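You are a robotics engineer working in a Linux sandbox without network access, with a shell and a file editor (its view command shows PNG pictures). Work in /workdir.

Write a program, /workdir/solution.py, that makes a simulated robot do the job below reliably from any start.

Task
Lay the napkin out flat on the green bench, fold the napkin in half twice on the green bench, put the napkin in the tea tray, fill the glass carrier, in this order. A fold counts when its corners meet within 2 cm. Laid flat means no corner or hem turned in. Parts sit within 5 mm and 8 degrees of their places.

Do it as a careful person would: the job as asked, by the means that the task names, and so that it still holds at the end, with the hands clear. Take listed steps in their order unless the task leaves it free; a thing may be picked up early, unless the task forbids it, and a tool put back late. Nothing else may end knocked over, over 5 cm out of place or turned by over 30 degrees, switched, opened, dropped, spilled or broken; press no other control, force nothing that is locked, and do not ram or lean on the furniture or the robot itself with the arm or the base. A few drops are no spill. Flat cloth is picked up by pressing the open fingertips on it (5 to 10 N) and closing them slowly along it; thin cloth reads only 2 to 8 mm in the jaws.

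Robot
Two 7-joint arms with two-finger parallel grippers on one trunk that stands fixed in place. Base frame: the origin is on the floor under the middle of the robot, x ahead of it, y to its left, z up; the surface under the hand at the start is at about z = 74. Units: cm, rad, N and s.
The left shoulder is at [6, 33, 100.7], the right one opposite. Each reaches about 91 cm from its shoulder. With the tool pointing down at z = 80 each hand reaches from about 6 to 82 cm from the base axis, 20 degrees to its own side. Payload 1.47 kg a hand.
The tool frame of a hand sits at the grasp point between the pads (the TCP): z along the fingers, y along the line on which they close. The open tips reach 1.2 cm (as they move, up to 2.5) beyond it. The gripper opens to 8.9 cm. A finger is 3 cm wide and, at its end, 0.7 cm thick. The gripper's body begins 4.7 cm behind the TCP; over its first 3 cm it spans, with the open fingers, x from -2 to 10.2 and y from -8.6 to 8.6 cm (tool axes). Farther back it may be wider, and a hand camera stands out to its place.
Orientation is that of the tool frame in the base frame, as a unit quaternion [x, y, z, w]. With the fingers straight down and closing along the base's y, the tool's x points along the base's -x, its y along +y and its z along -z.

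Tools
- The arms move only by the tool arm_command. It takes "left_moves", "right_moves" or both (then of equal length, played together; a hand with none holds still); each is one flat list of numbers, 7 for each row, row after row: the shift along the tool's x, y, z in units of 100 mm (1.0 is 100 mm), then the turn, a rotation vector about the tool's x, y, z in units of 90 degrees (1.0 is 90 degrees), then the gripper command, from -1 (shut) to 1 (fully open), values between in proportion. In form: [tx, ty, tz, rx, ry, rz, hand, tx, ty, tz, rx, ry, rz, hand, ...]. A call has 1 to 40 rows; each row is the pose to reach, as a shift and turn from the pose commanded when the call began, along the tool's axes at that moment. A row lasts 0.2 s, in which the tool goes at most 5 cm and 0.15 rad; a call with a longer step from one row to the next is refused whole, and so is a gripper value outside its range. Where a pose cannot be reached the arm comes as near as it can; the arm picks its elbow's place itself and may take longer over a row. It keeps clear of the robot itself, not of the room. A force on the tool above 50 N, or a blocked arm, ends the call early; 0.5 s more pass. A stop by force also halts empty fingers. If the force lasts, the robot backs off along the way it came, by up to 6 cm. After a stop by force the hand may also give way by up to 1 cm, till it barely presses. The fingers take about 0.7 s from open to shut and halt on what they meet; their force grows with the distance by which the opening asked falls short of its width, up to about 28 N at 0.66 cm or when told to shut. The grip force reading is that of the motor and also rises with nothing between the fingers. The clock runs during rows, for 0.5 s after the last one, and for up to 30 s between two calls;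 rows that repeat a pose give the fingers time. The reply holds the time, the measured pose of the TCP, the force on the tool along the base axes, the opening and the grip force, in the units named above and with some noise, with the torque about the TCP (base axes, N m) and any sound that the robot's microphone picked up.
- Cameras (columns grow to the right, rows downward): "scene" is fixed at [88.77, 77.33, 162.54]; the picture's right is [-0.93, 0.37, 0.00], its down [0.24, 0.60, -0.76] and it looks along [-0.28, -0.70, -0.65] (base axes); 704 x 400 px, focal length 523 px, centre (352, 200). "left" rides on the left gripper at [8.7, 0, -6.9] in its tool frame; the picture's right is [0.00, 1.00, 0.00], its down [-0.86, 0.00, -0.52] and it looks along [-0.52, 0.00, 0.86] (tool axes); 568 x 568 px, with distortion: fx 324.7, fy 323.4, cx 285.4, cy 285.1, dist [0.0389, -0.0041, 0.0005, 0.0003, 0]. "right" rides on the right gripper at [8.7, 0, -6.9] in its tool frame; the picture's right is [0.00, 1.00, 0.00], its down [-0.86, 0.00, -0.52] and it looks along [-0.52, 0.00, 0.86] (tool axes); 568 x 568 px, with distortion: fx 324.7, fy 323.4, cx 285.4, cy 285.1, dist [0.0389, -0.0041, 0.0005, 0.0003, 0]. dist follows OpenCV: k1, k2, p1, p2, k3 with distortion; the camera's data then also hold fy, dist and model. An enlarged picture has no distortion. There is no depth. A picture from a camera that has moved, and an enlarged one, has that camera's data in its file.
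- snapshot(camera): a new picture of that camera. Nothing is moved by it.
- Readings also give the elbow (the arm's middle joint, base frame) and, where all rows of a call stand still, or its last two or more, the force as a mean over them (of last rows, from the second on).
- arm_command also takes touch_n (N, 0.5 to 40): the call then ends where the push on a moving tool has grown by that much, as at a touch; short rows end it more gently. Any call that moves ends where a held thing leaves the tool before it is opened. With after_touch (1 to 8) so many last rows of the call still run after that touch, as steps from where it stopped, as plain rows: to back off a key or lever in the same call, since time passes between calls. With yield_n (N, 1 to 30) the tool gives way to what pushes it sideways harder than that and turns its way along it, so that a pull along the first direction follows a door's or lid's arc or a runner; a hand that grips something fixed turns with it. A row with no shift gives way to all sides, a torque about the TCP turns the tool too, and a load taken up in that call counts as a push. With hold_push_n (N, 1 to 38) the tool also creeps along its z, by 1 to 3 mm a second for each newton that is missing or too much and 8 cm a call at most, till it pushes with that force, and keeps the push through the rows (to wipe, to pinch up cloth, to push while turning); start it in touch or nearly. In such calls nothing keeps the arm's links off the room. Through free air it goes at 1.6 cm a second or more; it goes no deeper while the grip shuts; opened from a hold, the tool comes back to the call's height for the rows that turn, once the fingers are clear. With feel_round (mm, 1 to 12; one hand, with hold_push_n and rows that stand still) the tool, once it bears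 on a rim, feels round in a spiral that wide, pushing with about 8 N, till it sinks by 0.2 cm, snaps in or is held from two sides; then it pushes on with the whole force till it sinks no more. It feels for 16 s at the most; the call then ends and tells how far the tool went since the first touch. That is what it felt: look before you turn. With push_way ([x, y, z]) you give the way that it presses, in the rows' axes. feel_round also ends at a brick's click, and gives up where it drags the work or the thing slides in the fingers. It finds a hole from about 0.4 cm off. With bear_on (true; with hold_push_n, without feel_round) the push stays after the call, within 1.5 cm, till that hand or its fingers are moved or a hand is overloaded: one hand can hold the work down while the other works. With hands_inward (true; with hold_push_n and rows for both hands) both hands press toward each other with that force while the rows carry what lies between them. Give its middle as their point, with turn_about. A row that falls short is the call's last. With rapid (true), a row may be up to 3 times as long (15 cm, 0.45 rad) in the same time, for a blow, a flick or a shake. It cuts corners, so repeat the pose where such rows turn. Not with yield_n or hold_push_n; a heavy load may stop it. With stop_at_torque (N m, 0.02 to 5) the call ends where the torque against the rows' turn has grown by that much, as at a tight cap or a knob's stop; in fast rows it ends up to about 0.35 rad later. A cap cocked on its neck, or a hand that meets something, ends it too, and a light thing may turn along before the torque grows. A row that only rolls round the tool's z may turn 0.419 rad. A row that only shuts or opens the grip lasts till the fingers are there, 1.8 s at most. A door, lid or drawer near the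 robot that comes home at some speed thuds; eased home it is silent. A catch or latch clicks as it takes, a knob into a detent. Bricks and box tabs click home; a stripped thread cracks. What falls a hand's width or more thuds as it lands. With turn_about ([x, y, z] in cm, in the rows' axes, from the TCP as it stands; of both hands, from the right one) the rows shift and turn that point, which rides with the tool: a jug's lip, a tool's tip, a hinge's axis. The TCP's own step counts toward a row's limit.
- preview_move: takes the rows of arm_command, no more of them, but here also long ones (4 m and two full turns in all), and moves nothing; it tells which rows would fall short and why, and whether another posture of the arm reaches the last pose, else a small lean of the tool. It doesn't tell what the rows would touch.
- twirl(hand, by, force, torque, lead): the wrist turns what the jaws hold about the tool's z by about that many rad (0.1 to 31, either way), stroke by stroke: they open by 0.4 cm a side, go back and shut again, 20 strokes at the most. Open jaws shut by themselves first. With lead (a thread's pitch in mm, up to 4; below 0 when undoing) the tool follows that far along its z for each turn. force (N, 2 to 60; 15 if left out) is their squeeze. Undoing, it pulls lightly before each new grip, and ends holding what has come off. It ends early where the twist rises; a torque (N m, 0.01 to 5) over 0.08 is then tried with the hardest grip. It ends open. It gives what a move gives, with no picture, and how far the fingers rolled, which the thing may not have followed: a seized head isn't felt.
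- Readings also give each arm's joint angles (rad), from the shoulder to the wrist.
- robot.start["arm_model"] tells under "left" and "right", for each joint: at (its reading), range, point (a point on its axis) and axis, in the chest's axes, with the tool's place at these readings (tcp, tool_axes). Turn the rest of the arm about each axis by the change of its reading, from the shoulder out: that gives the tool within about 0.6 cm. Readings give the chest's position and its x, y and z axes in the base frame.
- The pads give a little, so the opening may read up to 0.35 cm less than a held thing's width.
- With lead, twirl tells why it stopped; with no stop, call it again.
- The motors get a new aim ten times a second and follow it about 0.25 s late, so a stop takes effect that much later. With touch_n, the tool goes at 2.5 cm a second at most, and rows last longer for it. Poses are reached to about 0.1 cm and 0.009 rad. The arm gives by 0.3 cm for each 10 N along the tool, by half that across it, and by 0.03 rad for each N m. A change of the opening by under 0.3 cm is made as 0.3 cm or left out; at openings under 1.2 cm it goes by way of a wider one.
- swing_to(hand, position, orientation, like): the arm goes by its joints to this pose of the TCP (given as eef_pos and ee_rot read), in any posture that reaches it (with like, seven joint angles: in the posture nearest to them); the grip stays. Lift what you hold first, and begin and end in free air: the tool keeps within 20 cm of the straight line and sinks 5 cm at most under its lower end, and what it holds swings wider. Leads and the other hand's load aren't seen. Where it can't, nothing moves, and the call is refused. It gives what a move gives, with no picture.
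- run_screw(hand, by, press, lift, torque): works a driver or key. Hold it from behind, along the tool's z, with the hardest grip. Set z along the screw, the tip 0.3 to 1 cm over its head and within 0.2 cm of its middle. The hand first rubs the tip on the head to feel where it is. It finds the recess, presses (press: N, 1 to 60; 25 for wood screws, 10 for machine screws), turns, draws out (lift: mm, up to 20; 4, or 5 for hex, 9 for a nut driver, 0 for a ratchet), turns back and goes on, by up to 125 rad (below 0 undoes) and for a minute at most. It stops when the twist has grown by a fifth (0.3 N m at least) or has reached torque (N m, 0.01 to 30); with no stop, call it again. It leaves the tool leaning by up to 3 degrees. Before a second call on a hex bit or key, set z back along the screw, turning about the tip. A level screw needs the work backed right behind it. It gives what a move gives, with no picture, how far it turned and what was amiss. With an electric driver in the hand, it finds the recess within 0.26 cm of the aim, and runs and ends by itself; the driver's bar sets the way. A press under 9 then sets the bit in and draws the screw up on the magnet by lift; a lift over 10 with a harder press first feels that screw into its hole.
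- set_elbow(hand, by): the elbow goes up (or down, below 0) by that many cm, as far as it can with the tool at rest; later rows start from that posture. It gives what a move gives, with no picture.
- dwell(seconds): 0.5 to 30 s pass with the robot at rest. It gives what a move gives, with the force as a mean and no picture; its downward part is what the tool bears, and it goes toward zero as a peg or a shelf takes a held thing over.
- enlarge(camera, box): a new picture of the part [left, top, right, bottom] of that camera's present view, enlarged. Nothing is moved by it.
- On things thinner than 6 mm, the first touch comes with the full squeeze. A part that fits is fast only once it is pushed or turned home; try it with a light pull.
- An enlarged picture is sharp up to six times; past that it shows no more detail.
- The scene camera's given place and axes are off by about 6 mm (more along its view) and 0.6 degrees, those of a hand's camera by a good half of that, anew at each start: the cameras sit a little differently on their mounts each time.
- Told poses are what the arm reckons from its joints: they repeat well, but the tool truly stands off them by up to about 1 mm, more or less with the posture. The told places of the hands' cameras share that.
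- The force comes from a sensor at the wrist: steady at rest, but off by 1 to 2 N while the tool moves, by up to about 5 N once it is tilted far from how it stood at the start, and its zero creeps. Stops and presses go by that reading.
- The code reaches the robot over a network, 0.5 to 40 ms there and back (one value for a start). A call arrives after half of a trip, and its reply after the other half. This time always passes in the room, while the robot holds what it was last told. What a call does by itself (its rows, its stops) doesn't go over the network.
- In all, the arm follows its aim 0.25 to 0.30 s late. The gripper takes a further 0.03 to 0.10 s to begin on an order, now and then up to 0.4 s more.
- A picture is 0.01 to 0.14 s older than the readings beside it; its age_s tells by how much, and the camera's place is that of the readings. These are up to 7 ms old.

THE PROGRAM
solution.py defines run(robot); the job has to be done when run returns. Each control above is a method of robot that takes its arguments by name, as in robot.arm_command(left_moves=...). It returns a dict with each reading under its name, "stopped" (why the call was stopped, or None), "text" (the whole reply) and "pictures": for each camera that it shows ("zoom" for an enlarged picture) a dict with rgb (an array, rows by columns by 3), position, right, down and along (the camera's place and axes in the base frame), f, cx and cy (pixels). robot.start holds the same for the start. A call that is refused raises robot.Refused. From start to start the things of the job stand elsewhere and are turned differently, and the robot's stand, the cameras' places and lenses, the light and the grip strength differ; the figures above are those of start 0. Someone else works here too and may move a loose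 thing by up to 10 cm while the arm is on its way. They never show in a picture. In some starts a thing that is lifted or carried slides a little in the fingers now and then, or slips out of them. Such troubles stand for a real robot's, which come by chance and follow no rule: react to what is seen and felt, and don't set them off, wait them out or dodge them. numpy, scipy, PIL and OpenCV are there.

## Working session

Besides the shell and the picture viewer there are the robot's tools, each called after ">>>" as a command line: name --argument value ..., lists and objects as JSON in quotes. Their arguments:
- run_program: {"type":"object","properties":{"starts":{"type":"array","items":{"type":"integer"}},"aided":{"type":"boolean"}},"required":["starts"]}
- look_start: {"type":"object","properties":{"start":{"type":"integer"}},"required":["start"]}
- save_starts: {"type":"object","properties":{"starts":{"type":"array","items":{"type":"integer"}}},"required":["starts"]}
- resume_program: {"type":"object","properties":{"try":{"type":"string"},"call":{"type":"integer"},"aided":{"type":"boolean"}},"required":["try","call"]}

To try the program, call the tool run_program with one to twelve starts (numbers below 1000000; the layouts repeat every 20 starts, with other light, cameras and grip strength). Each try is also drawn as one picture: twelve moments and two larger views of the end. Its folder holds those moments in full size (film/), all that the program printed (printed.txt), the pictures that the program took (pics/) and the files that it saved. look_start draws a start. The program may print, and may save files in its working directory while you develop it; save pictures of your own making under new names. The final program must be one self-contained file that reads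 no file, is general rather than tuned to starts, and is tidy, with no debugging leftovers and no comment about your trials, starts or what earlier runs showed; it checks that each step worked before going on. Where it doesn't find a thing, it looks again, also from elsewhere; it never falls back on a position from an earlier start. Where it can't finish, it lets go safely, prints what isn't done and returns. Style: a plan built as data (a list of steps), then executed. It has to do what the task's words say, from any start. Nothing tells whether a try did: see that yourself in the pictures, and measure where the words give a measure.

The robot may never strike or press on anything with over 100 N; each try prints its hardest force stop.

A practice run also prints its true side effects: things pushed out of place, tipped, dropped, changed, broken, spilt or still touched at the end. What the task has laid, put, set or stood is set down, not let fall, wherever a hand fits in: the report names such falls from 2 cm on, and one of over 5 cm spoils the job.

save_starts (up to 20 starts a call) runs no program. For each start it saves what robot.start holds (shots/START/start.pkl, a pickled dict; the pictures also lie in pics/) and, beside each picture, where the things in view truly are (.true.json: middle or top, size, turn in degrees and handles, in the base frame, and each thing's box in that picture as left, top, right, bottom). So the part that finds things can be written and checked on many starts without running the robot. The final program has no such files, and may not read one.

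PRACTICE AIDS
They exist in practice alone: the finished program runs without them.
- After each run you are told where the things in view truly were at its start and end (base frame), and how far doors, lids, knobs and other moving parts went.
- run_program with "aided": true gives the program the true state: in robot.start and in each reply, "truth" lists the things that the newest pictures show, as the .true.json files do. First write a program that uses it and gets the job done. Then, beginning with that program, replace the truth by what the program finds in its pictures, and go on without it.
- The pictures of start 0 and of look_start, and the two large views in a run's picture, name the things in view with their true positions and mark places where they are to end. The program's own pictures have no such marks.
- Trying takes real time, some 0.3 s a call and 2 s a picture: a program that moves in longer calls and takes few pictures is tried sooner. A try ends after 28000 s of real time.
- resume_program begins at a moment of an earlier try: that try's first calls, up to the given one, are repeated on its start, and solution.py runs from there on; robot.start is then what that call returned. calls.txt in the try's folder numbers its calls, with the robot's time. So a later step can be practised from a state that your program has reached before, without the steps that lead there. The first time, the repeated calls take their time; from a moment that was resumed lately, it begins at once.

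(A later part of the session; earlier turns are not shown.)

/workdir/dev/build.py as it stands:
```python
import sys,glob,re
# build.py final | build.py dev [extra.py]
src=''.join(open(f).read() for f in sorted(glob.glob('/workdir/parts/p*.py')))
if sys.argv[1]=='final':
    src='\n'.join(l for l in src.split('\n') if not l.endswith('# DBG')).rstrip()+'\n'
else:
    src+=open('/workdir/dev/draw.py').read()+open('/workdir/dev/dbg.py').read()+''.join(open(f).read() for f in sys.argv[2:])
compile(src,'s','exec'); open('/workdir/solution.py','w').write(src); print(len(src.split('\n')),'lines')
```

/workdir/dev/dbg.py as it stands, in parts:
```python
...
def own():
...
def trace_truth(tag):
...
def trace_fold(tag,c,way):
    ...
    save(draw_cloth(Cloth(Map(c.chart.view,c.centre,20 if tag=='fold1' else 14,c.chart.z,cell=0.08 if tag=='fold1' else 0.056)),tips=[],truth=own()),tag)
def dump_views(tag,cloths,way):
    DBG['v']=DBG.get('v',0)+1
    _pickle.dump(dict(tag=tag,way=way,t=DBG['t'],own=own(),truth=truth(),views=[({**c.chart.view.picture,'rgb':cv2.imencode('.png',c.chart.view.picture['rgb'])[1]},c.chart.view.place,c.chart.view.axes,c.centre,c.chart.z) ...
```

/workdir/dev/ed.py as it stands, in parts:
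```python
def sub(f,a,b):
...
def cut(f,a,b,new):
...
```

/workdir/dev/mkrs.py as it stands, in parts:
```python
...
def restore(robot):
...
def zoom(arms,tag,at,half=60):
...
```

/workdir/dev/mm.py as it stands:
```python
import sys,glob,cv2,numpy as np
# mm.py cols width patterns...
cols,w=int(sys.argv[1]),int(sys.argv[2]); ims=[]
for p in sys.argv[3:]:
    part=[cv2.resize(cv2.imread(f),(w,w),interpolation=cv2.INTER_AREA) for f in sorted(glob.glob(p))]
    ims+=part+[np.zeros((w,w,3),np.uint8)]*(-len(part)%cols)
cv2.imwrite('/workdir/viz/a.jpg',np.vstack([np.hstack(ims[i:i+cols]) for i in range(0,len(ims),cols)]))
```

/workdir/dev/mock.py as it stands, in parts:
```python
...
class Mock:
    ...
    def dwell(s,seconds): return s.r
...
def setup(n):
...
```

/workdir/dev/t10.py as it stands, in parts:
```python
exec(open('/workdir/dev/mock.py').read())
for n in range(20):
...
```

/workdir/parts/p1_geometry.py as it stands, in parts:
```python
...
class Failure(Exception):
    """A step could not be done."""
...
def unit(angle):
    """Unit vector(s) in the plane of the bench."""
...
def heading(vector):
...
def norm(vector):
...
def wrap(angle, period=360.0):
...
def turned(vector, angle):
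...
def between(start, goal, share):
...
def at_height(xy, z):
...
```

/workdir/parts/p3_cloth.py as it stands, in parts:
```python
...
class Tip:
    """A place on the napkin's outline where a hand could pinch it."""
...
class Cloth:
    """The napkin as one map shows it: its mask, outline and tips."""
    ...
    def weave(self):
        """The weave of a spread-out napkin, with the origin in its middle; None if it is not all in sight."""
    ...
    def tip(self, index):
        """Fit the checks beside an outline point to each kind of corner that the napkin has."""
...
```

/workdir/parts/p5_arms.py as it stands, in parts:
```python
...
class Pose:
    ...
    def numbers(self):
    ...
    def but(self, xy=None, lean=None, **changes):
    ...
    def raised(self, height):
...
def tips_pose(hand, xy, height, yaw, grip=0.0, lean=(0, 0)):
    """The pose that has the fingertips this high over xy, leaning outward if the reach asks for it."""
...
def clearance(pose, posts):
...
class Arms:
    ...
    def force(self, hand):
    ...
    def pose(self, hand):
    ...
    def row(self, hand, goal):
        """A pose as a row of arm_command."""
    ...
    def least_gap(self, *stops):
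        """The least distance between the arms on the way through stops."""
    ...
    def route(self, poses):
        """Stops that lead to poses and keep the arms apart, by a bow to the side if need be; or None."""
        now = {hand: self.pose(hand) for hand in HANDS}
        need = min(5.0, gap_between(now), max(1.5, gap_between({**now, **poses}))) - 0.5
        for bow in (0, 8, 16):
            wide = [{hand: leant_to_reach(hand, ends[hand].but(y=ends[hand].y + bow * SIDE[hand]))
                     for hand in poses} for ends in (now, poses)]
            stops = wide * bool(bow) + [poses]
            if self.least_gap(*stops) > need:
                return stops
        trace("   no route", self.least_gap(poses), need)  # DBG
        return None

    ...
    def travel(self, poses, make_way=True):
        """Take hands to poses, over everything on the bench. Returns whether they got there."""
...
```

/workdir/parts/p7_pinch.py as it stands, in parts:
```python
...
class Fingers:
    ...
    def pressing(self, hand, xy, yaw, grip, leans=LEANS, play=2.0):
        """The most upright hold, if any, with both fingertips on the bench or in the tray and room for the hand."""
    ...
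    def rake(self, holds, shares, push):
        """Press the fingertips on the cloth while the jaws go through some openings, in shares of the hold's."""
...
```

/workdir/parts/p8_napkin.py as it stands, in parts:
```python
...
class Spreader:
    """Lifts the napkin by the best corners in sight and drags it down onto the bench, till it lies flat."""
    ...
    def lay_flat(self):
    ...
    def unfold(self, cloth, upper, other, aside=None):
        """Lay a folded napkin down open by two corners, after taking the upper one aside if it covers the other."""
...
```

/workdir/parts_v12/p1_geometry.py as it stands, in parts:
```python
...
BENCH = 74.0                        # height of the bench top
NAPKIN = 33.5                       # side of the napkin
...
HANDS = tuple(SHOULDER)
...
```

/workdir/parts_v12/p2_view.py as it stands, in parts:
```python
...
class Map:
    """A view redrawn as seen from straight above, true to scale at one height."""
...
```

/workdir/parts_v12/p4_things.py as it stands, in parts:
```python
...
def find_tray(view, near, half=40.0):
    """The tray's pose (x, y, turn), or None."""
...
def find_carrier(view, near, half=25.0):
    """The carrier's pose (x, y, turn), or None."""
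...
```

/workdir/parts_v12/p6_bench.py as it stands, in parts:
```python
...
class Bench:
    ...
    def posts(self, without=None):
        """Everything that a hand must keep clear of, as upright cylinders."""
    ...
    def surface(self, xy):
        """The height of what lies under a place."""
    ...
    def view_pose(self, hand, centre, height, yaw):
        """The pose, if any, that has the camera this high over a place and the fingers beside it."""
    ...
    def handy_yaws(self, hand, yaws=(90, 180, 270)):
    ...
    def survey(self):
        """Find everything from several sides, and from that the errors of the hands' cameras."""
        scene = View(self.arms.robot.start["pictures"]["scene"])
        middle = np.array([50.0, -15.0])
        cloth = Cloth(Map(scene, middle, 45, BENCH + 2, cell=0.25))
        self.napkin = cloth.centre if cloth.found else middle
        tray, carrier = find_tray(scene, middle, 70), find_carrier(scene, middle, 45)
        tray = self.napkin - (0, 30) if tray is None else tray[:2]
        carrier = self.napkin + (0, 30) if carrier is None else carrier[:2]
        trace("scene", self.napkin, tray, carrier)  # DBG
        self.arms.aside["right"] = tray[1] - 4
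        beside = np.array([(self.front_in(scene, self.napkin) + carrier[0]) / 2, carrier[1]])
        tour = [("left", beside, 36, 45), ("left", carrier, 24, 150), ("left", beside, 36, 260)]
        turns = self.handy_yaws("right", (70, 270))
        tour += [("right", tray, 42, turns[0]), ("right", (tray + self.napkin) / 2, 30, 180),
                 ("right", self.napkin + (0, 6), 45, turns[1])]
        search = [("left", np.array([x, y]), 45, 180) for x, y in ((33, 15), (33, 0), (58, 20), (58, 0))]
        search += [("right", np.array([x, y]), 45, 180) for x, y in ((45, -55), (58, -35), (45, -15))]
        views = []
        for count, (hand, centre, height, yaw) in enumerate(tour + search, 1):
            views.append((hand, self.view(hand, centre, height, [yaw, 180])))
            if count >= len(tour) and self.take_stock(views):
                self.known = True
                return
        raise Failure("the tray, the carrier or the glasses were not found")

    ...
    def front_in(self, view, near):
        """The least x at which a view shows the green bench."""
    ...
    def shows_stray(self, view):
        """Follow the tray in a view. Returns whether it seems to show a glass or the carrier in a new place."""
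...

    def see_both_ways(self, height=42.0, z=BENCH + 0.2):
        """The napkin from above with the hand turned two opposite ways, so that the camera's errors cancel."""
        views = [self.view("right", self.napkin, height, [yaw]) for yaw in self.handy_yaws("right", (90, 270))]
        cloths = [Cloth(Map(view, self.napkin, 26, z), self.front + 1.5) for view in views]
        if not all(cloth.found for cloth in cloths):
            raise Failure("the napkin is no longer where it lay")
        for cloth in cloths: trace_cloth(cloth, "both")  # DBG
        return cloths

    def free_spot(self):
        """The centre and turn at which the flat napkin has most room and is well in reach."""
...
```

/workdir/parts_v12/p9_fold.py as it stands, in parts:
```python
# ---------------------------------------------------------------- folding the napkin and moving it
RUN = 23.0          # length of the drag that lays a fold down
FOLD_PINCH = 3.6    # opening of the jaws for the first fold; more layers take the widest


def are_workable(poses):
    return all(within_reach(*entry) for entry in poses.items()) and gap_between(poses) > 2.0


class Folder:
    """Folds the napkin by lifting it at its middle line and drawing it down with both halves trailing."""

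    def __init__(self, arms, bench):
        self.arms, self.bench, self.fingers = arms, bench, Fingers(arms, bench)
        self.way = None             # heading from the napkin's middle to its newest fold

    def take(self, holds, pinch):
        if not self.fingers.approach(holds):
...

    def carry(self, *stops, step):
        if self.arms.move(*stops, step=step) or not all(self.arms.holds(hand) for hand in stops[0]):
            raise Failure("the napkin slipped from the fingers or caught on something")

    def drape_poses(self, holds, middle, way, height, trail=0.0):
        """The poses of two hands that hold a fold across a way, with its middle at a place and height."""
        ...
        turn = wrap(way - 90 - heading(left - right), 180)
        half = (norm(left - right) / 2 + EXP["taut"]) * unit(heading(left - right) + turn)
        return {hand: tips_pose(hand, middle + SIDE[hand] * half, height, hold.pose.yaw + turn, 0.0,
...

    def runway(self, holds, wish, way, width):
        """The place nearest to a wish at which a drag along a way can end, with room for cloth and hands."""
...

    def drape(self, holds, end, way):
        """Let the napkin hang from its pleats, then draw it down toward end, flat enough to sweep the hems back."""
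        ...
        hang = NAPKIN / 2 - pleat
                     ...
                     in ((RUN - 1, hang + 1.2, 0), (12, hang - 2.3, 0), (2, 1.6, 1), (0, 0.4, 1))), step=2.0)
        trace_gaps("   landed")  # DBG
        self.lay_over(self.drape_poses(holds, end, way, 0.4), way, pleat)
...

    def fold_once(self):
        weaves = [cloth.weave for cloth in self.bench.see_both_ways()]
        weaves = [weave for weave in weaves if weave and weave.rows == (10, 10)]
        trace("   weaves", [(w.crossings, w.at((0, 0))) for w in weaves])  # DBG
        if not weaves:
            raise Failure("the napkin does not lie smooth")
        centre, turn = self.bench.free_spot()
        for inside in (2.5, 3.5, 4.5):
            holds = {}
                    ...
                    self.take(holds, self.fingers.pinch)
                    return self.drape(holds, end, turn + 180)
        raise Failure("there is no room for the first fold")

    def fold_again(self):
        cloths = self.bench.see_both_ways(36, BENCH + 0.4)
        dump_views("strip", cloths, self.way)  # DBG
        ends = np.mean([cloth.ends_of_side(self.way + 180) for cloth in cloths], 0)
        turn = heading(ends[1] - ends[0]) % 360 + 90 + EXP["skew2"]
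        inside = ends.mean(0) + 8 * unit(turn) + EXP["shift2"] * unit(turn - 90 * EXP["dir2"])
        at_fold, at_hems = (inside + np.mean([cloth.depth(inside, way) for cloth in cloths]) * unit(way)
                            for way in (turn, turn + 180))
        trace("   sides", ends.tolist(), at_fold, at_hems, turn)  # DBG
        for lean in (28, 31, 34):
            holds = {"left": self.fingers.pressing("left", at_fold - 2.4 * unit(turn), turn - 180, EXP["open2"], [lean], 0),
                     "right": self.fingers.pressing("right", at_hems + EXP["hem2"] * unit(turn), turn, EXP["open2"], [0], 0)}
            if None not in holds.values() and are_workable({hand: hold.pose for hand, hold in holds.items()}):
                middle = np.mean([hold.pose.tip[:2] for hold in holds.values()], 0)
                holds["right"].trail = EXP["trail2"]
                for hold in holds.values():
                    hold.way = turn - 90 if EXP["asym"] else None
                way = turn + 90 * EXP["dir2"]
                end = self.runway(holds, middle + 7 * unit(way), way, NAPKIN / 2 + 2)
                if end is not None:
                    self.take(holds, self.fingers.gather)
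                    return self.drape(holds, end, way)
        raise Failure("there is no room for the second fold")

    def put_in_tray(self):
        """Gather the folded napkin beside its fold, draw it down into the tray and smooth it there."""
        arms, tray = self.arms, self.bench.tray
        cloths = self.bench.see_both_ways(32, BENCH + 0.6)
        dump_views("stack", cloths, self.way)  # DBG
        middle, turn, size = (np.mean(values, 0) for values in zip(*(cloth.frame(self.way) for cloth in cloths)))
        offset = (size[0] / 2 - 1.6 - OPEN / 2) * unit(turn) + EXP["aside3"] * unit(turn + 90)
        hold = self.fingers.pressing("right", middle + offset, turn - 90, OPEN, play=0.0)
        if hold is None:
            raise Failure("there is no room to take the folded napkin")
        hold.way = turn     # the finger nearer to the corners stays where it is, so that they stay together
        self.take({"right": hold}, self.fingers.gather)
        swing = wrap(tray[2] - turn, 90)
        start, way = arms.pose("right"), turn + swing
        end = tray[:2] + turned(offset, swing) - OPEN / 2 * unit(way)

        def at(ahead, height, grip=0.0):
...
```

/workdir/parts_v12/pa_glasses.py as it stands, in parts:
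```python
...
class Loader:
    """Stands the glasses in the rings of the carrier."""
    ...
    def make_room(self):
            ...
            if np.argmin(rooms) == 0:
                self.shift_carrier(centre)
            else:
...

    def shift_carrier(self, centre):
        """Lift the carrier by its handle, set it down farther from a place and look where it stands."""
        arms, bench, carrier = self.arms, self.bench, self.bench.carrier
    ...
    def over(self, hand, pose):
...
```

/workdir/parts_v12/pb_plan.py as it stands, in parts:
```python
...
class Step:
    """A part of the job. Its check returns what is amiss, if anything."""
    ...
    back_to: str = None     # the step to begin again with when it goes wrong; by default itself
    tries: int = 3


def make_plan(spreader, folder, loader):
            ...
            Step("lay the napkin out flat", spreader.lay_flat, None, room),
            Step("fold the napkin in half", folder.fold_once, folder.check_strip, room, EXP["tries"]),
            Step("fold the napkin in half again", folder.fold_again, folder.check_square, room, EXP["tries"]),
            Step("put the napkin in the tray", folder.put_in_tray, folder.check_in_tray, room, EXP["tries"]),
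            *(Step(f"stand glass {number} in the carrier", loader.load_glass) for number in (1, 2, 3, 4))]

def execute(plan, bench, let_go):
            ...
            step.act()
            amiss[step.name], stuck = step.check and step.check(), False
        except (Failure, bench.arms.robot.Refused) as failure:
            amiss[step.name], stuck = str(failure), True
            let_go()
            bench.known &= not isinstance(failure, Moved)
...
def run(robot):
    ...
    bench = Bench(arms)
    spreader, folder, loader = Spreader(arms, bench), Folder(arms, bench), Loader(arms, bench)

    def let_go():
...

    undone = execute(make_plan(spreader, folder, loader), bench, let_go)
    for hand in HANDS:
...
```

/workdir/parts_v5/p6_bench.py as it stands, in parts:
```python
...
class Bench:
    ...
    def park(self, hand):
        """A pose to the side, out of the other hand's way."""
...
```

```bash
cd /workdir && cat > /tmp/e2.py <<'EOF'
exec(open('/workdir/dev/ed.py').read())
f='parts/p6_bench.py'
sub(f,'''        self.napkin = cloth.centre if cloth.found else middle
        tray, carrier = find_tray(scene, middle, 70), find_carrier(scene, middle, 45)
        tray = self.napkin - (0, 30) if tray is None else tray[:2]
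        carrier = self.napkin + (0, 30) if carrier is None else carrier[:2]
        trace("scene", self.napkin, tray, carrier)  # DBG
''','''        heap = cloth.centre if cloth.found else middle
        tray, carrier = find_tray(scene, middle, 70), find_carrier(scene, middle, 45)
        tray = heap - (0, 30) if tray is None else tray[:2]
        carrier = heap + (0, 30) if carrier is None else carrier[:2]
        trace("scene", heap, tray, carrier)  # DBG
        self.napkin = heap if self.napkin is None else self.napkin
''')
sub(f,'self.front_in(scene, self.napkin)','self.front_in(scene, heap)')
sub(f,'(tray + self.napkin) / 2, 30, 180)','(tray + heap) / 2, 30, 180)')
sub(f,'("right", self.napkin + (0, 6), 45, turns[1])','("right", heap + (0, 6), 45, turns[1])')
cut(f,'    def see_both_ways(self','        if not all(cloth.found for cloth in cloths):','''    def see_both_ways(self, height, z, aside=(0, 0)):
        """The napkin from above with the hand turned two opposite ways, so that the camera's errors cancel."""
        views = [self.view("right", self.napkin + aside, height, [yaw]) for yaw in self.handy_yaws("right", (90, 270))]
        try:
            for view in views:
                self.shows_stray(view)
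        except Moved:
            self.survey()
        cloths = [Cloth(Map(view, self.napkin, 26, z), self.front + 1.5) for view in views]
''')
f='parts/p9_fold.py'
cut(f,'RUN = 23.0','def are_workable','''RUN = 23.0                          # length of the drag that lays a fold down
FOLD_PINCH, GATHER = 3.6, 6.8       # openings of the jaws for the first fold and for the second
STRIP, STACK = (16.4, NAPKIN), (16.3, 16.3)     # sizes of the top layer after them


''')
cut(f,'    def __init__(self, arms, bench):','    def take(self','''    def __init__(self, arms, bench, spreader):
        self.arms, self.bench, self.spreader, self.fingers = arms, bench, spreader, spreader.fingers
        self.way = None             # heading from the napkin's middle to its newest fold
        self.margins = None         # those of the weave at the far left corner, which stays on top
        self.seen = None            # the newest views of the folded napkin

''')
sub(f,'''    def carry(self, *stops, step):
        if self.arms.move(*stops, step=step) or not all(self.arms.holds(hand) for hand in stops[0]):''','''    def carry(self, *stops, **options):
        if self.arms.move(*stops, **options) or not all(self.arms.holds(hand) for hand in HANDS if hand in stops[0]):''')
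sub(f,'''(norm(left - right) / 2 + EXP["taut"]) * unit''','norm(left - right) / 2 * unit')
cut(f,'    def drape(self, holds, end, way):','        trace_gaps("   landed")','''    def drape(self, holds, end, way, descent):
        """Let the napkin hang from its pleats, then draw it down toward end, flat enough to sweep the hems back.

        The descent lists the first stops: distance from end, height over the hanging length, cm a row.
        """
        arms, pleat = self.arms, holds["left"].pleat
        left, right = (holds[hand].pose.tip[:2] for hand in HANDS)
        hang = NAPKIN / 2 - pleat
        swing = wrap(heading(left - right) + 90 - way, 180)
        self.carry(*(self.drape_poses(holds, between((left + right) / 2, end - RUN * unit(way), share),
                                      way + (1 - share) * swing, height)
                     for share, height in ((0, 7), (0.4, hang), (1, hang + 3))), step=3.5)
        arms.reading = arms.robot.dwell(seconds=1.0)
        trace_gaps("   hung way %.0f" % way)  # DBG
        stops = [(rest, hang + height, 0, step) for rest, height, step in descent] + [(2, 1.6, 1, 2.0), (0, 0.4, 1, 2.0)]
        self.carry(*({**self.drape_poses(holds, end - rest * unit(way), way, height, trail), "step": step}
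                     for rest, height, trail, step in stops), fast=max(stop[3] for stop in stops) > 5)
''')
cut(f,'    def fold_once(self):','        trace("   weaves"','''    def fold_once(self):
        weaves = [cloth.weave for cloth in self.bench.see_both_ways(42, BENCH + 0.2) if cloth.weave]
''')
sub(f,'[(w.crossings, w.at((0, 0))) for w in weaves]','[(len(w.found), w.margins, w.at((0, 0))) for w in weaves]')
sub(f,'''        centre, turn = self.bench.free_spot()
        for inside in''','''        self.margins = weaves[0].margins
        centre, turn = self.bench.free_spot()
        for inside in''')
sub(f,'return self.drape(holds, end, turn + 180)','return self.drape(holds, end, turn + 180, [(RUN, 1.8, 0.6), (14, -1.2, 14.0), (7, -5.2, 14.0)])')
cut(f,'    def fold_again(self):',None,'''    def fold_again(self):
        ends = np.mean([cloth.ends_of_side(self.way + 180) for cloth in self.seen], 0)
        turn = heading(ends[1] - ends[0]) % 360 + 90
        inside = ends.mean(0) + 8 * unit(turn) + EXP["shift2"] * unit(turn - 90)
        at_fold, at_hems = (inside + np.mean([cloth.depth(inside, way) for cloth in self.seen]) * unit(way)
                            for way in (turn, turn + 180))
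        trace("   sides", ends.tolist(), at_fold, at_hems, turn)  # DBG
        for lean in (28, 31, 34):
            holds = {"left": self.fingers.pressing("left", at_fold - 2.4 * unit(turn), turn - 180, GATHER, [lean], 0),
                     "right": self.fingers.pressing("right", at_hems + EXP["hem2"] * unit(turn), turn, GATHER, [0], 0)}
            if None not in holds.values() and are_workable({hand: hold.pose for hand, hold in holds.items()}):
                middle, way = np.mean([hold.pose.tip[:2] for hold in holds.values()], 0), turn + 90
                holds["right"].trail = 45
                end = self.runway(holds, middle + 7 * unit(way), way, NAPKIN / 2 + 2)
                if end is not None:
                    self.take(holds, self.fingers.gather)
                    return self.drape(holds, end, way, [(RUN - 1, 1.2, 2.0), (12, -2.3, 2.0)])
        raise Failure("there is no room for the second fold")

    def frame(self, way):
        return [np.mean(values, 0) for values in zip(*(cloth.frame(way) for cloth in self.seen))]

    def shift(self, goal, square_to):
        """Gather the folded napkin beside its fold, draw it down at a goal and smooth it there."""
        arms, floor = self.arms, self.bench.surface(goal) - BENCH
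        middle, turn, size = self.frame(self.way)
        offset = (size[0] / 2 - EXP["in3"] - EXP["open3"] / 2) * unit(turn) + EXP["aside3"] * unit(turn + 90)
        hold = self.fingers.pressing("right", middle + offset, turn - 90, EXP["open3"], play=0.0)
        if hold is None:
            raise Failure("there is no room to take the folded napkin")
        hold.way = turn     # the finger nearer to the corners stays where it is, so that they stay together
        self.take({"right": hold}, self.fingers.gather)
        swing = wrap(square_to - turn, 90)
        start, way = arms.pose("right"), turn + swing
        end = goal + turned(offset, swing) - hold.pleat * unit(way)

        def at(ahead, height):
            return {"right": tips_pose("right", end + ahead * unit(way), floor + height, hold.pose.yaw + swing)}

        self.carry(*({"right": start.but(xy=start.xy - back * unit(turn)).over(height)}
                     for back, height in ((2, 4), (4, 10.5))), step=2.0)
        trace_gaps("   up")  # DBG
        self.carry(at(-9, 10), step=3.0)
        self.carry(at(-4.5, 4.6), at(0, 0.6), step=1.0)
        trace_gaps("   landed")  # DBG
        self.fingers.rake({"right": hold}, (0, 0, 0, 0.25, 0.4, 0.55, 0.7, 0.85, 1, 1), EXP["push3"])
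        trace("   ironed", arms.force("right"), arms.pose("right").z)  # DBG
        arms.move({"right": arms.pose("right").raised(5)}, step=2.0)
        self.way, self.bench.napkin = way, goal

    def put_in_tray(self):
        self.shift(self.bench.tray[:2], self.bench.tray[2])

    def top_layer(self, way, size, points):
        """The places of points of the top layer, given from its far left corner; None if that isn't smooth."""
        weaves = [cloth.top_layer(way, self.margins, np.array(size)) for cloth in self.seen]
        return np.mean([weave.at(points) for weave in weaves if weave], 0) if any(weaves) else None

    def look_at_strip(self):
        self.seen = self.bench.see_both_ways(36, BENCH + 0.4)
        dump_views("strip", self.seen, self.way, self.margins)  # DBG
        trace_fold("fold1", self.seen[0], self.way)  # DBG

    def look_at_stack(self):
        z = self.bench.surface(self.bench.napkin) + 0.5
        self.seen = self.bench.see_both_ways(26, z, 5 * unit(self.way + 135))
        dump_views("stack" if z < BENCH + 0.7 else "tray", self.seen, self.way, self.margins)  # DBG
        trace_fold("fold2" if z < BENCH + 0.7 else "tray", self.seen[0], self.way)  # DBG

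    def check_strip(self):
        self.look_at_strip()
        return "its corners do not meet" if np.abs(self.frame(self.way)[2] - (17.0, 33.7)).max() > 1.3 else None

    def check_stack(self):
        self.look_at_stack()
        return "its corners do not meet" if np.abs(self.frame(self.way)[2] - 17.2).max() > 1.5 else None

    def open_strip(self):
        turn = self.frame(self.way + 180)[1]
        corners = self.top_layer(turn, STRIP, [(0, 0), (0, -NAPKIN)])
        if corners is not None:
            self.spreader.unfold(self.seen[0], Tip(corners[0], (turn + 180, turn + 270), match=1.0, shared=1),
                                 Tip(corners[1], (turn + 90, turn + 180), match=1.0, shared=0))

    def open_stack(self):
        if self.bench.surface(self.bench.napkin) > BENCH:
            self.shift(*self.bench.free_spot())
            self.look_at_stack()
        middle, turn, size = self.frame(self.way + 90)
        axes, corner = unit(turn + np.array([0, 90])), self.top_layer(turn, STACK, (0, 0))
        if corner is not None:
            upper, other = (Tip(xy, (turn + 180, turn + 270), match=1.0, shared=0)
                            for xy in (corner, middle + (size / 2 - 0.8) @ axes))
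            self.spreader.unfold(self.seen[0], upper, other, middle - 11 * axes[1])


''')
f='parts/pb_plan.py'
sub(f,'''    tries: int = 3
''','''    tries: int = 3
    undo: object = None     # what is done first if its check finds something amiss
''')
cut(f,'            Step("fold the napkin in half", ','            *(Step(f"stand glass','''            Step("fold the napkin in half", folder.fold_once, folder.check_strip, room, 10, folder.open_strip),
            Step("fold the napkin in half again", folder.fold_again, folder.check_stack, room, 10, folder.open_stack),
            Step("put the napkin in the tray", folder.put_in_tray, folder.check_stack, room, 6, folder.open_stack),
''')
sub(f,'''step.check and step.check(), False
''','''step.check and step.check(), False
            if amiss[step.name] and step.undo and step.tries > 1:
                step.undo()
''')
sub(f,'''    spreader, folder, loader = Spreader(arms, bench), Folder(arms, bench), Loader(arms, bench)
''','''    spreader, loader = Spreader(arms, bench), Loader(arms, bench)
''')
sub(f,'make_plan(spreader, folder, loader), bench, let_go)','make_plan(spreader, Folder(arms, bench, spreader), loader), bench, let_go)')
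f='parts/pa_glasses.py'
sub(f,'self.shift_carrier(centre)','self.shift_carrier()')
sub(f,'def shift_carrier(self, centre):','def shift_carrier(self):')
sub(f,'set it down farther from a place and look','set it down farther to the left and look')
f='dev/dbg.py'
sub(f,'def dump_views(tag,cloths,way):','def dump_views(tag,cloths,way,margins=None):')
sub(f,"dict(tag=tag,way=way,","dict(tag=tag,way=way,margins=margins,exp=dict(EXP),")
EOF
python3 /tmp/e2.py && grep -o 'EXP\["[a-z0-9]*"\]' -h parts/*.py | sort | uniq -c
cat > dev/t11.py <<'EOF'
exec(open('/workdir/dev/mock.py').read())
import time
trace_gaps=trace_fold=dump_views=trace_truth=lambda *a:None
def trace(*a):
    if 'runway' in a[0] or 'no route' in a[0] or 'holds' in a[0]: print('   ',*a)
Mock.set_elbow=lambda s,**k:s.r
class W:
    found=range(100); margins=np.array([.46,.46])
    def __init__(s,c,t): s.c,s.t=c,t
    def at(s,p): return s.c+np.array(p)@unit(s.t+np.array([0,90]))
class C:
    def __init__(s,mid,turn,size): s.m,s.t,s.s=mid,turn,np.array(size); s.weave=W(mid,turn); s.centre=mid; s.area=np.prod(size)
    def frame(s,way):
        k=round((way-s.t)/90); return s.m,s.t+90*k,s.s[::-1] if k%2 else s.s
    def ends_of_side(s,way):
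        m,t,z=s.frame(way); return np.array([m+(z/2*(1,k))@unit(t+np.array([0,90])) for k in (-1,1)])
    def depth(s,p,way):
        m,t,z=s.frame(way); return z[0]/2-(p-m)@unit(t)
    def top_layer(s,way,mg,size): return W(s.ends_of_side(way)[1],s.frame(way)[1])
for n in map(int,sys.argv[1].split(',')) if len(sys.argv)>1 else range(20):
    r,arms,b=setup(n); S=Spreader(arms,b); F=Folder(arms,b,S); c,t=b.free_spot(); arms.aside['right']=b.tray[1]-4; print(n,c,t); t0=time.time(); arms.raise_elbows=lambda:0
    def look(cl): 
        arms.park('left'); b.view_pose('right',cl.m,36,270) and arms.travel({"right":b.view_pose("right",cl.m,36,270)}); b.see_both_ways=lambda *a:[cl,cl]; F.seen=[cl,cl]
    om=arms.move; worst=[9,9]
    def move(*stops,**k):
        for s in stops:
            for h in HANDS:
                if h in s and s[h].z<90: worst[0]=min(worst[0],clearance(s[h],b.posts()))
        g=arms.least_gap(*[{h:s[h] for h in HANDS if h in s} for s in stops]); worst[1]=min(worst[1],g)
        if g<0.5: print('      gap %.1f'%g,sys._getframe(1).f_code.co_name,[[s[h].numbers[:6].round() for h in HANDS if h in s] for s in stops])
        return om(*stops,**k)
    arms.move=move
    def rep(tag): print('    ',tag,'worst',np.round(worst,1)); worst[:]=9,9
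    try:
        look(C(c,t,(33.5,33.5))); F.fold_once(); rep('fold1'); st=C(b.napkin,F.way,(17,33.5)); w=F.way
        look(st); F.open_strip(); rep('open strip'); F.way=w
        look(st); F.fold_again(); rep('fold2'); st=C(b.napkin,F.way,(17,17))
        look(st); F.open_stack(); rep('open stack')
        look(st); F.put_in_tray(); rep('tray')
        look(C(b.napkin,F.way,(17,17))); F.put_in_tray(); rep('tray again')
        look(C(b.napkin,F.way,(17,17))); F.shift(c,t); rep('back')
    except Failure as e: print('    FAIL',e)
EOF
cat > dev/exp.py <<'EOF'
import os,random
EXP=dict(until=1e9,shift1=0.45,shift2=0.15,hem2=1.2,dskew=0.0,aside3=3.0,in3=1.6,open3=8.9,push3=6)
EOF
python3 dev/build.py dev dev/exp.py && python3 dev/t11.py 17,7,6,19
```

```text
      1 EXP["aside3"]
      1 EXP["dskew"]
      1 EXP["hem2"]
      1 EXP["in3"]
      2 EXP["open3"]
      1 EXP["push3"]
      1 EXP["shift1"]
      1 EXP["shift2"]
      2 EXP["until"]
2115 lines
17 [ 48.75 -12.95] 0.0
       runway (np.float64(0.9040167799415838), array([ 34.75, -12.45])) [ 34.75 -12.95]
     fold1 worst [0.8 6.1]
    holds 1.642541309908601 0.0 hem {'left': (array([49.83,  4.3 ]), 1.0, (0, 0), array([180.,  -0.,   0.]), 810), 'right': (array([ 49.83, -29.2 ]), 1.0, (0, 0), array([180.,  -0.,  -0.]), 630)} {'left': 180.0, 'right': 180.00000000000003}
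     open strip worst [0.3 9. ]
       runway (np.float64(0.2), array([ 41.92, -20.3 ])) [ 41.92 -19.3 ]
     fold2 worst [1.6 3.6]
    holds 3.627814914520223 0.0 hem {'left': (array([49.62, -7.63]), 1.0, (0, 0), array([180.,  -0.,  -0.]), 810), 'right': (array([ 43.52, -30.13]), 1.0, (0, 0), array([180.,   0.,   0.]), 630)} {'left': 270.0000000000001, 'right': 179.99999999999991}
     open stack worst [1.6 3.9]
     tray worst [2.9 9. ]
     tray again worst [2.7 9. ]
     back worst [2.7 9. ]
7 [ 48.75 -27.7 ] 0.0
       runway (np.float64(0.8781767594794971), array([ 34.75, -27.7 ])) [ 34.75 -27.7 ]
     fold1 worst [1.1 6.1]
    holds 0.14999999999999986 0.0 hem {'left': (array([ 49.83, -10.95]), 1.0, (0, 0), array([180.,  -0.,   0.]), 810), 'right': (array([ 49.83, -44.45]), 1.0, (0, 0), array([180.,  -0.,   0.]), 630)} {'left': 179.99999999999997, 'right': 179.99999999999997}
     open strip worst [2.6 9. ]
       runway (np.float64(0.2), array([ 41.92, -35.55])) [ 41.92 -34.55]
     fold2 worst [2.3 1.1]
    holds 4.32781491452023 0.0 hem {'left': (array([ 49.62, -22.87]), 1.0, (0, 0), array([180.,  14.,   0.]), 810), 'right': (array([ 43.52, -45.38]), 1.0, (0, 0), array([180.,   0.,   0.]), 630)} {'left': 269.867534801432, 'right': 179.99999999999991}
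     open stack worst [3.9 4.1]
     tray worst [2.9 9. ]
     tray again worst [2.7 9. ]
     back worst [2.7 9. ]
6 [ 50.05 -29.55] 0.0
       runway (np.float64(0.0), array([ 36.05, -29.55])) [ 36.05 -29.55]
     fold1 worst [2.6 6.1]
    holds 0.2712569766476949 0.0 hem {'left': (array([ 51.13, -12.8 ]), 1.0, (0, 0), array([180.,  -0.,   0.]), 810), 'right': (array([ 51.12, -46.3 ]), 1.0, (0, 0), array([180.,  -0.,   0.]), 630)} {'left': 179.99999999999994, 'right': 179.99999999999994}
     open strip worst [0. 9.]
       runway (np.float64(0.0), array([ 43.22, -36.4 ])) [ 43.22 -36.4 ]
      gap 0.5 carry [[array([ 35., -29.,  84.,   0.,  28.,   0.]), array([ 50., -29.,  84., 180.,   0.,   0.])], [array([ 35., -23.,  90.,   0.,  28.,   0.]), array([ 50., -23.,  90., 180.,   0.,   0.])], [array([ 35., -13.,  93.,   0.,  28.,   0.]), array([ 50., -13.,  93., 180.,   0.,   0.])]]
     fold2 worst [2.3 0.5]
    holds 1.402814914520226 0.0 hem {'left': (array([ 50.92, -23.72]), 1.0, (0, 0), array([ 90.,   0., -14.]), 720), 'right': (array([ 44.83, -46.23]), 1.0, (0, 0), array([180.,   0.,   0.]), 630)} {'left': 180.00000000000006, 'right': 180.00000000000006}
      (out of model reach) left [ 64.42 -16.65  77.34 180.    21.     0.     0.  ]
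      (out of model reach) left [ 64.42 -16.65  76.84 180.    21.     0.     0.  ]
     open stack worst [-0.   2.9]
     tray worst [2.9 9. ]
     tray again worst [2.7 9. ]
     back worst [2.7 9. ]
19 [ 48.75 -31.7 ] 0.0
       runway (np.float64(0.0), array([ 34.75, -31.7 ])) [ 34.75 -31.7 ]
     fold1 worst [3.4 6.1]
    holds 0.15000000000000202 0.0 hem {'left': (array([ 49.83, -14.95]), 1.0, (0, 0), array([180.,  -0.,   0.]), 810), 'right': (array([ 49.83, -48.45]), 1.0, (0, 0), array([180.,  -0.,  -0.]), 630)} {'left': 180.0, 'right': 180.00000000000006}
     open strip worst [-0.2  9. ]
       runway (np.float64(0.36055512754639896), array([ 40.42, -37.55])) [ 41.92 -38.55]
      gap 0.2 carry [[array([ 34., -32.,  84.,   0.,  28.,   0.]), array([ 49., -32.,  84., 180.,   0.,   0.])], [array([ 33., -25.,  90.,   0.,  28.,   0.]), array([ 48., -25.,  90., 180.,   0.,   0.])], [array([ 33., -15.,  93.,   0.,  28.,   0.]), array([ 47., -15.,  93., 180.,   0.,   0.])]]
     fold2 worst [3.9 0.2]
    holds 4.977814914520222 0.0 hem {'left': (array([ 48.12, -24.87]), 1.0, (0, 0), array([-0., 21., -0.]), 810), 'right': (array([ 42.03, -47.38]), 1.0, (0, 0), array([180.,   0.,   0.]), 630)} {'left': 89.99999999999991, 'right': 180.00000000000006}
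     open stack worst [1.6 3.5]
     tray worst [2.9 9. ]
     tray again worst [2.7 9. ]
     back worst [2.7 9. ]
```

```bash
cd /workdir && python3 dev/mkrs.py 053_start97 053_start95 && cat > dev/x20.py <<'EOF'
def run(robot):
    arms,b=restore(robot); S=Spreader(arms,b); F=Folder(arms,b,S); F.way=180+b.free_spot()[1]
    F.look_at_strip(); C=own(); best=[]
    for m in itertools.product((0.46,2.89),repeat=2):
        F.margins=np.array(m); p=F.top_layer(0,STRIP,(0,0))
        best.append((norm(C[:,:2]-p).min()+0*p[0],m,p))
    trace(best); F.margins=np.array(min(best)[1])
    F.fold_again(); F.look_at_stack(); F.put_in_tray(); F.look_at_stack()
    op=S.fingers.pinch
    def pinch(holds):
        r=op(holds); trace_truth('   pinched'); zoom(arms,'pinched',at_height(b.napkin,76),90); return r
    S.fingers.pinch=pinch
    F.open_stack(); EXP['until']=DBG['t']+75
    try: S.lay_flat(); trace('DONE')
    except Failure as e: trace('FAIL',e)
EOF
python3 dev/build.py dev dev/exp.py dev/rs.py dev/x20.py
```

```text
2148 lines
```

>>> resume_program --try "053_start97" --call 90 --aided true

```text
start 97: the program ran to its end; ended at 347 s after 130 calls; force stops 0; side effects: none; picture: runs/068_start97/film.png
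truly, at the start (base frame, cm): napkin middle [47.0, -15.0, 76.1], its own corners [[48.4, -13.5, 74.1], [37.5, -20.2, 74.6], [41.4, -12.5, 75.2], [48.2, -17.6, 78.9]], 17% lying open; green bench top [64.8, -14.8, 74.0], turned -90.0 degrees; tea tray top [47.5, -45.7, 74.4], turned -113.0 degrees; glass carrier middle [53.5, 11.9, 80.7], turned -92.0 degrees; chai glass middle [32.0, 8.5, 78.0], turned -93.0 degrees; chai glass middle [31.6, 19.5, 78.0], turned -90.0 degrees; chai glass middle [40.4, 7.6, 78.0], turned -89.0 degrees; chai glass middle [41.7, 19.9, 78.0], turned -86.0 degrees; tea tray middle [47.5, -45.7, 75.1], turned -113.0 degrees
truly, at the end (base frame, cm): napkin middle [55.5, -12.5, 74.5], its own corners [[67.2, 5.5, 74.1], [36.6, -4.5, 74.1], [52.0, -29.5, 74.1], [57.0, -23.2, 74.1]], 62% lying open; green bench top [64.8, -14.8, 74.0], turned -90.0 degrees; tea tray top [49.9, -42.3, 74.4], turned -113.0 degrees; glass carrier middle [53.5, 11.9, 80.7], turned -92.0 degrees; chai glass middle [32.0, 8.5, 78.0], turned -93.0 degrees; chai glass middle [31.6, 19.5, 78.0], turned -90.0 degrees; chai glass middle [40.4, 7.6, 78.0], turned -89.0 degrees; chai glass middle [41.7, 19.9, 78.0], turned -86.0 degrees; tea tray middle [49.9, -42.3, 75.1], turned -113.0 degrees
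```

```bash
cd /workdir && cut -c1-260 runs/068_start97/log.txt && python3 dev/mm.py 5 400 'runs/068_start97/d*.jpg'
```

```text
147 elbow right [-2.92 -41.51 127.83] [-8.7, -33.49, 126.59]
147 elbow now [-7.2, -36.01, 127.23] 148.1
154 fold1 call 7 [[49.9, -30.5, 74.1], [49.9, -30.0, 74.2], [50.2, 3.5, 74.2], [49.8, 3.5, 74.1]] 0.5 75.5 pairs [0.41 0.51 34.]
154 frame [41.92 -13.] 180.13 [17.38 33.15] area 0.50 mid [[42.0, -13.0, 74.2]]
154 [(2.28, (0.46, 0.46), [47.91, 4.77]), (1.90, (0.46, 2.89), [47.92, 3.84]), (1.34, (2.89, 0.46), [50.39, 4.83]), (0.45, (2.89, 2.89), [50.4, 3.9])]
154 sides [[50.06, -30.23], [50.32, 3.69]] [33.69 -12.99] [50.81 -13.12] 179.56
154 runway (0.0, [42.8, -20.06]) [42.8 -20.06]
165 gathered [(1.81, 10.5), (1.55, 8.0)] call 11 [[50.8, -27.5, 74.1], [50.7, -27.0, 74.2], [49.9, 1.2, 74.3], [49.5, 1.4, 74.1]] 0.43 77.0 pairs [0.49 0.52 28.93]
167 shut [0.3, 0.22] call 13 [[50.4, -27.6, 74.1], [50.4, -26.9, 74.2], [49.9, 0.8, 74.3], [49.4, 1.1, 74.1]] 0.42 77.2 pairs [0.62 0.71 28.72]
169 hung way 270 call 15 [[50.0, 3.6, 75.1], [50.4, 1.8, 76.9], [49.7, 3.5, 76.4], [48.7, 3.6, 75.6]] 0.06 93.0 pairs [1.28 1.34 2.8]
175 landed call 16 [[49.7, -5.3, 74.1], [50.2, -7.1, 74.1], [49.7, -6.2, 74.3], [48.6, -5.6, 74.4]] 0.24 77.1 pairs [0.92 1.05 2.21]
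193 fold2 call 27 [[50.1, -5.4, 74.1], [50.5, -7.2, 74.1], [50.0, -6.4, 74.3], [48.9, -5.7, 74.4]] 0.28 75.7 pairs [0.96 1.02 2.21]
193 frame [41.43 -14.62] 270.09 [17.95 17.77] area 0.27 mid [[41.7, -14.3, 74.3]]
202 gathered [(1.78, 12.9)] call 32 [[50.6, -5.5, 74.1], [51.0, -7.4, 74.1], [50.4, -6.5, 74.3], [49.4, -5.7, 74.3]] 0.19 78.0 pairs [1.04 1.1 2.34]
204 shut [1.15] call 34 [[50.7, -5.7, 74.1], [51.0, -7.7, 74.1], [50.3, -6.8, 74.3], [49.4, -5.8, 74.3]] 0.19 78.4 pairs [1.16 1.19 2.49]
206 up call 35 [[51.8, -10.0, 76.9], [51.5, -10.7, 78.4], [51.1, -8.2, 79.1], [49.6, -8.3, 77.1]] 0.09 88.9 pairs [1.68 2.5 3.33]
212 landed call 37 [[60.8, -42.1, 74.5], [59.8, -43.4, 74.5], [59.1, -42.3, 74.8], [59.0, -41.6, 74.8]] 0.18 79.7 pairs [0.71 1.34 1.99]
214 ironed [-0.1 0.1 0.] 76.24
224 tray call 46 [[60.9, -41.5, 74.5], [59.9, -42.9, 74.5], [59.2, -41.8, 74.8], [59.1, -40.9, 74.8]] 0.23 78.4 pairs [0.91 1.34 2.17]
224 frame [49.1 -42.94] 236.26 [15.42 17.82] area 0.22 mid [[49.2, -43.0, 75.3]]
230 MOVED tea tray [49.9, -42.3, 75.1] 0 call 50
232 gathered [(1.92, 12.4)] call 50 [[61.0, -42.0, 74.5], [60.0, -43.3, 74.4], [59.4, -42.4, 75.3], [59.1, -41.2, 74.9]] 0.15 79.9 pairs [1.3 1.41 2.34]
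234 shut [0.44] call 52 [[60.8, -42.1, 74.5], [60.0, -43.0, 74.5], [59.1, -42.6, 75.3], [59.1, -41.1, 74.8]] 0.14 80.5 pairs [1.2 1.27 2.12]
236 up call 53 [[60.3, -43.0, 79.2], [59.3, -43.7, 79.8], [59.9, -41.8, 81.0], [58.8, -41.5, 79.4]] 0.08 90.2 pairs [1.36 1.96 2.33]
242 landed call 55 [[58.2, -4.5, 74.2], [57.8, -5.2, 74.1], [56.9, -5.8, 74.6], [56.0, -4.6, 74.4]] 0.15 80.3 pairs [0.81 1.19 2.21]
244 ironed [-0.2 -0.2 0.] 75.54
253 fold2 call 64 [[58.4, -4.8, 74.2], [57.9, -5.4, 74.1], [57.2, -6.0, 74.3], [56.2, -4.8, 74.4]] 0.19 78.9 pairs [0.79 0.94 2.21]
253 frame [48.44 -10.72] 264.55 [13.85 17.91] area 0.19 mid [[48.7, -10.6, 75.2]]
263 lifted [0.0]
263 pinched call 70 truth [[58.4, -4.8, 74.2], [57.9, -5.4, 74.1], [57.2, -6.0, 74.3], [56.2, -4.7, 74.4]] 0.19 78.9
266 tray now [49.89 -42.25 -23.49] [47.51 -45.61 -23.4]
266 seen area 215 whole True call 75 truth [[58.4, -4.8, 74.2], [57.9, -5.4, 74.1], [57.2, -6.0, 74.3], [56.2, -4.7, 74.4]] 0.19 78.9
266 holds 30.86 None any {right: ([40.65, -2.43], 0.89, (1, 0), [79., 0., 0.], 169)} None
274 aim right [0.72 0.7] [0.94]
279 lifted [0.18]
279 pinched call 81 truth [[59.0, -4.9, 74.2], [58.5, -5.6, 74.1], [58.2, -6.2, 74.3], [56.8, -4.9, 74.4]] 0.2 78.8
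284 kite 1 run 50 call 85 truth [[63.5, 0.1, 74.7], [67.4, -7.7, 74.1], [44.9, -13.5, 74.1], [50.6, -21.6, 74.1]] 0.31 79.6
286 seen area 371 whole True call 87 truth [[63.5, 0.1, 74.7], [67.4, -7.7, 74.1], [44.9, -13.5, 74.1], [50.6, -21.6, 74.1]] 0.31 79.6
286 holds 24.76 0.0 any {left: ([67.28, -7.6], 0.93, (0, 1), [91., 0., -21.], 1), right: ([32.67, -25.38], 0.89, (1, 0), [162., 0., -0.], 252)} {left: 153.69, right: 224.75}
295 kite 2 run 50 call 90 truth [[69.2, -6.4, 74.4], [62.5, -6.4, 74.4], [47.6, -24.5, 74.1], [49.0, -23.0, 74.2]] 0.38 79.6
296 seen area 437 whole False call 92 truth [[69.2, -6.3, 74.3], [62.5, -6.4, 74.4], [47.6, -24.5, 74.1], [49.0, -23.0, 74.2]] 0.38 79.6
296 holds 24.93 0.0 any {left: ([69.32, -6.32], 0.86, (1, 1), [106., 4., -13.], 16), right: ([37.39, -25.89], 0.89, (1, 0), [232., 0., -0.], 322)} {left: 164.18, right: 290.30}
301 aim left [0.05 0.08] [0.94]
306 lifted [0.0]
306 pinched call 97 truth [[68.2, -6.4, 74.1], [62.2, -6.9, 74.0], [47.6, -24.6, 74.1], [49.0, -23.0, 74.2]] 0.39 79.6
308 seen area 450 whole False call 102 truth [[68.2, -6.4, 74.1], [62.1, -6.9, 74.0], [47.6, -24.6, 74.1], [49.0, -23.0, 74.2]] 0.39 79.6
308 holds 11.51 180.0 hem {left: ([58.36, 2.21], 0.8, (1, 1), [49., 0., 0.], 139), right: ([37.42, -25.9], 0.89, (1, 0), [232., 0., -0.], 322)} {left: 105.17, right: 267.29}
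312 aim left [0.78 0.39] [0.83]
316 lifted [0.0]
316 pinched call 107 truth [[69.2, -9.7, 74.2], [63.1, -8.4, 74.1], [47.3, -24.8, 74.1], [48.8, -23.1, 74.2]] 0.38 79.6
319 seen area 428 whole False call 112 truth [[69.2, -9.7, 74.2], [63.1, -8.4, 74.1], [47.3, -24.8, 74.1], [48.8, -23.1, 74.2]] 0.38 79.6
319 holds 10.42 0.0 hem {left: ([69.28, -9.67], 0.83, (1, 1), [102., 5., -21.], 12), right: ([37.42, -25.89], 0.89, (1, 0), [232., 0., -0.], 322)} {left: 180.0, right: 267.29}
322 aim left [-0.04 0.06] [0.89]
327 lifted [0.18]
327 pinched call 117 truth [[66.1, -10.7, 75.7], [62.9, -8.6, 74.0], [47.3, -24.8, 74.1], [48.8, -23.2, 74.2]] 0.37 79.6
334 taut 37.17 run 32 [0.18, 0.18]
334 hung call 121 truth [[51.2, 7.1, 105.0], [46.7, -5.6, 83.8], [46.0, -30.2, 92.4], [45.6, -19.7, 94.0]] 0.13 108.0
337 laid [[64., 3.], [61.1, -27.5]] call 122 truth [[65.1, 4.0, 74.0], [36.3, -3.6, 74.1], [50.6, -28.9, 74.1], [56.7, -22.9, 74.0]] 0.59 76.9
340 ironed [(76.57, [0.9, -1., 3.8]), (76.63, [-0.9, 0., 3.1])]
347 seen area 706 whole True call 130 truth [[67.2, 5.5, 74.1], [36.6, -4.5, 74.1], [52.0, -29.5, 74.1], [57.0, -23.2, 74.1]] 0.62 76.7
347 FAIL the napkin did not come to lie flat
```

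View /workdir/viz/a.jpg

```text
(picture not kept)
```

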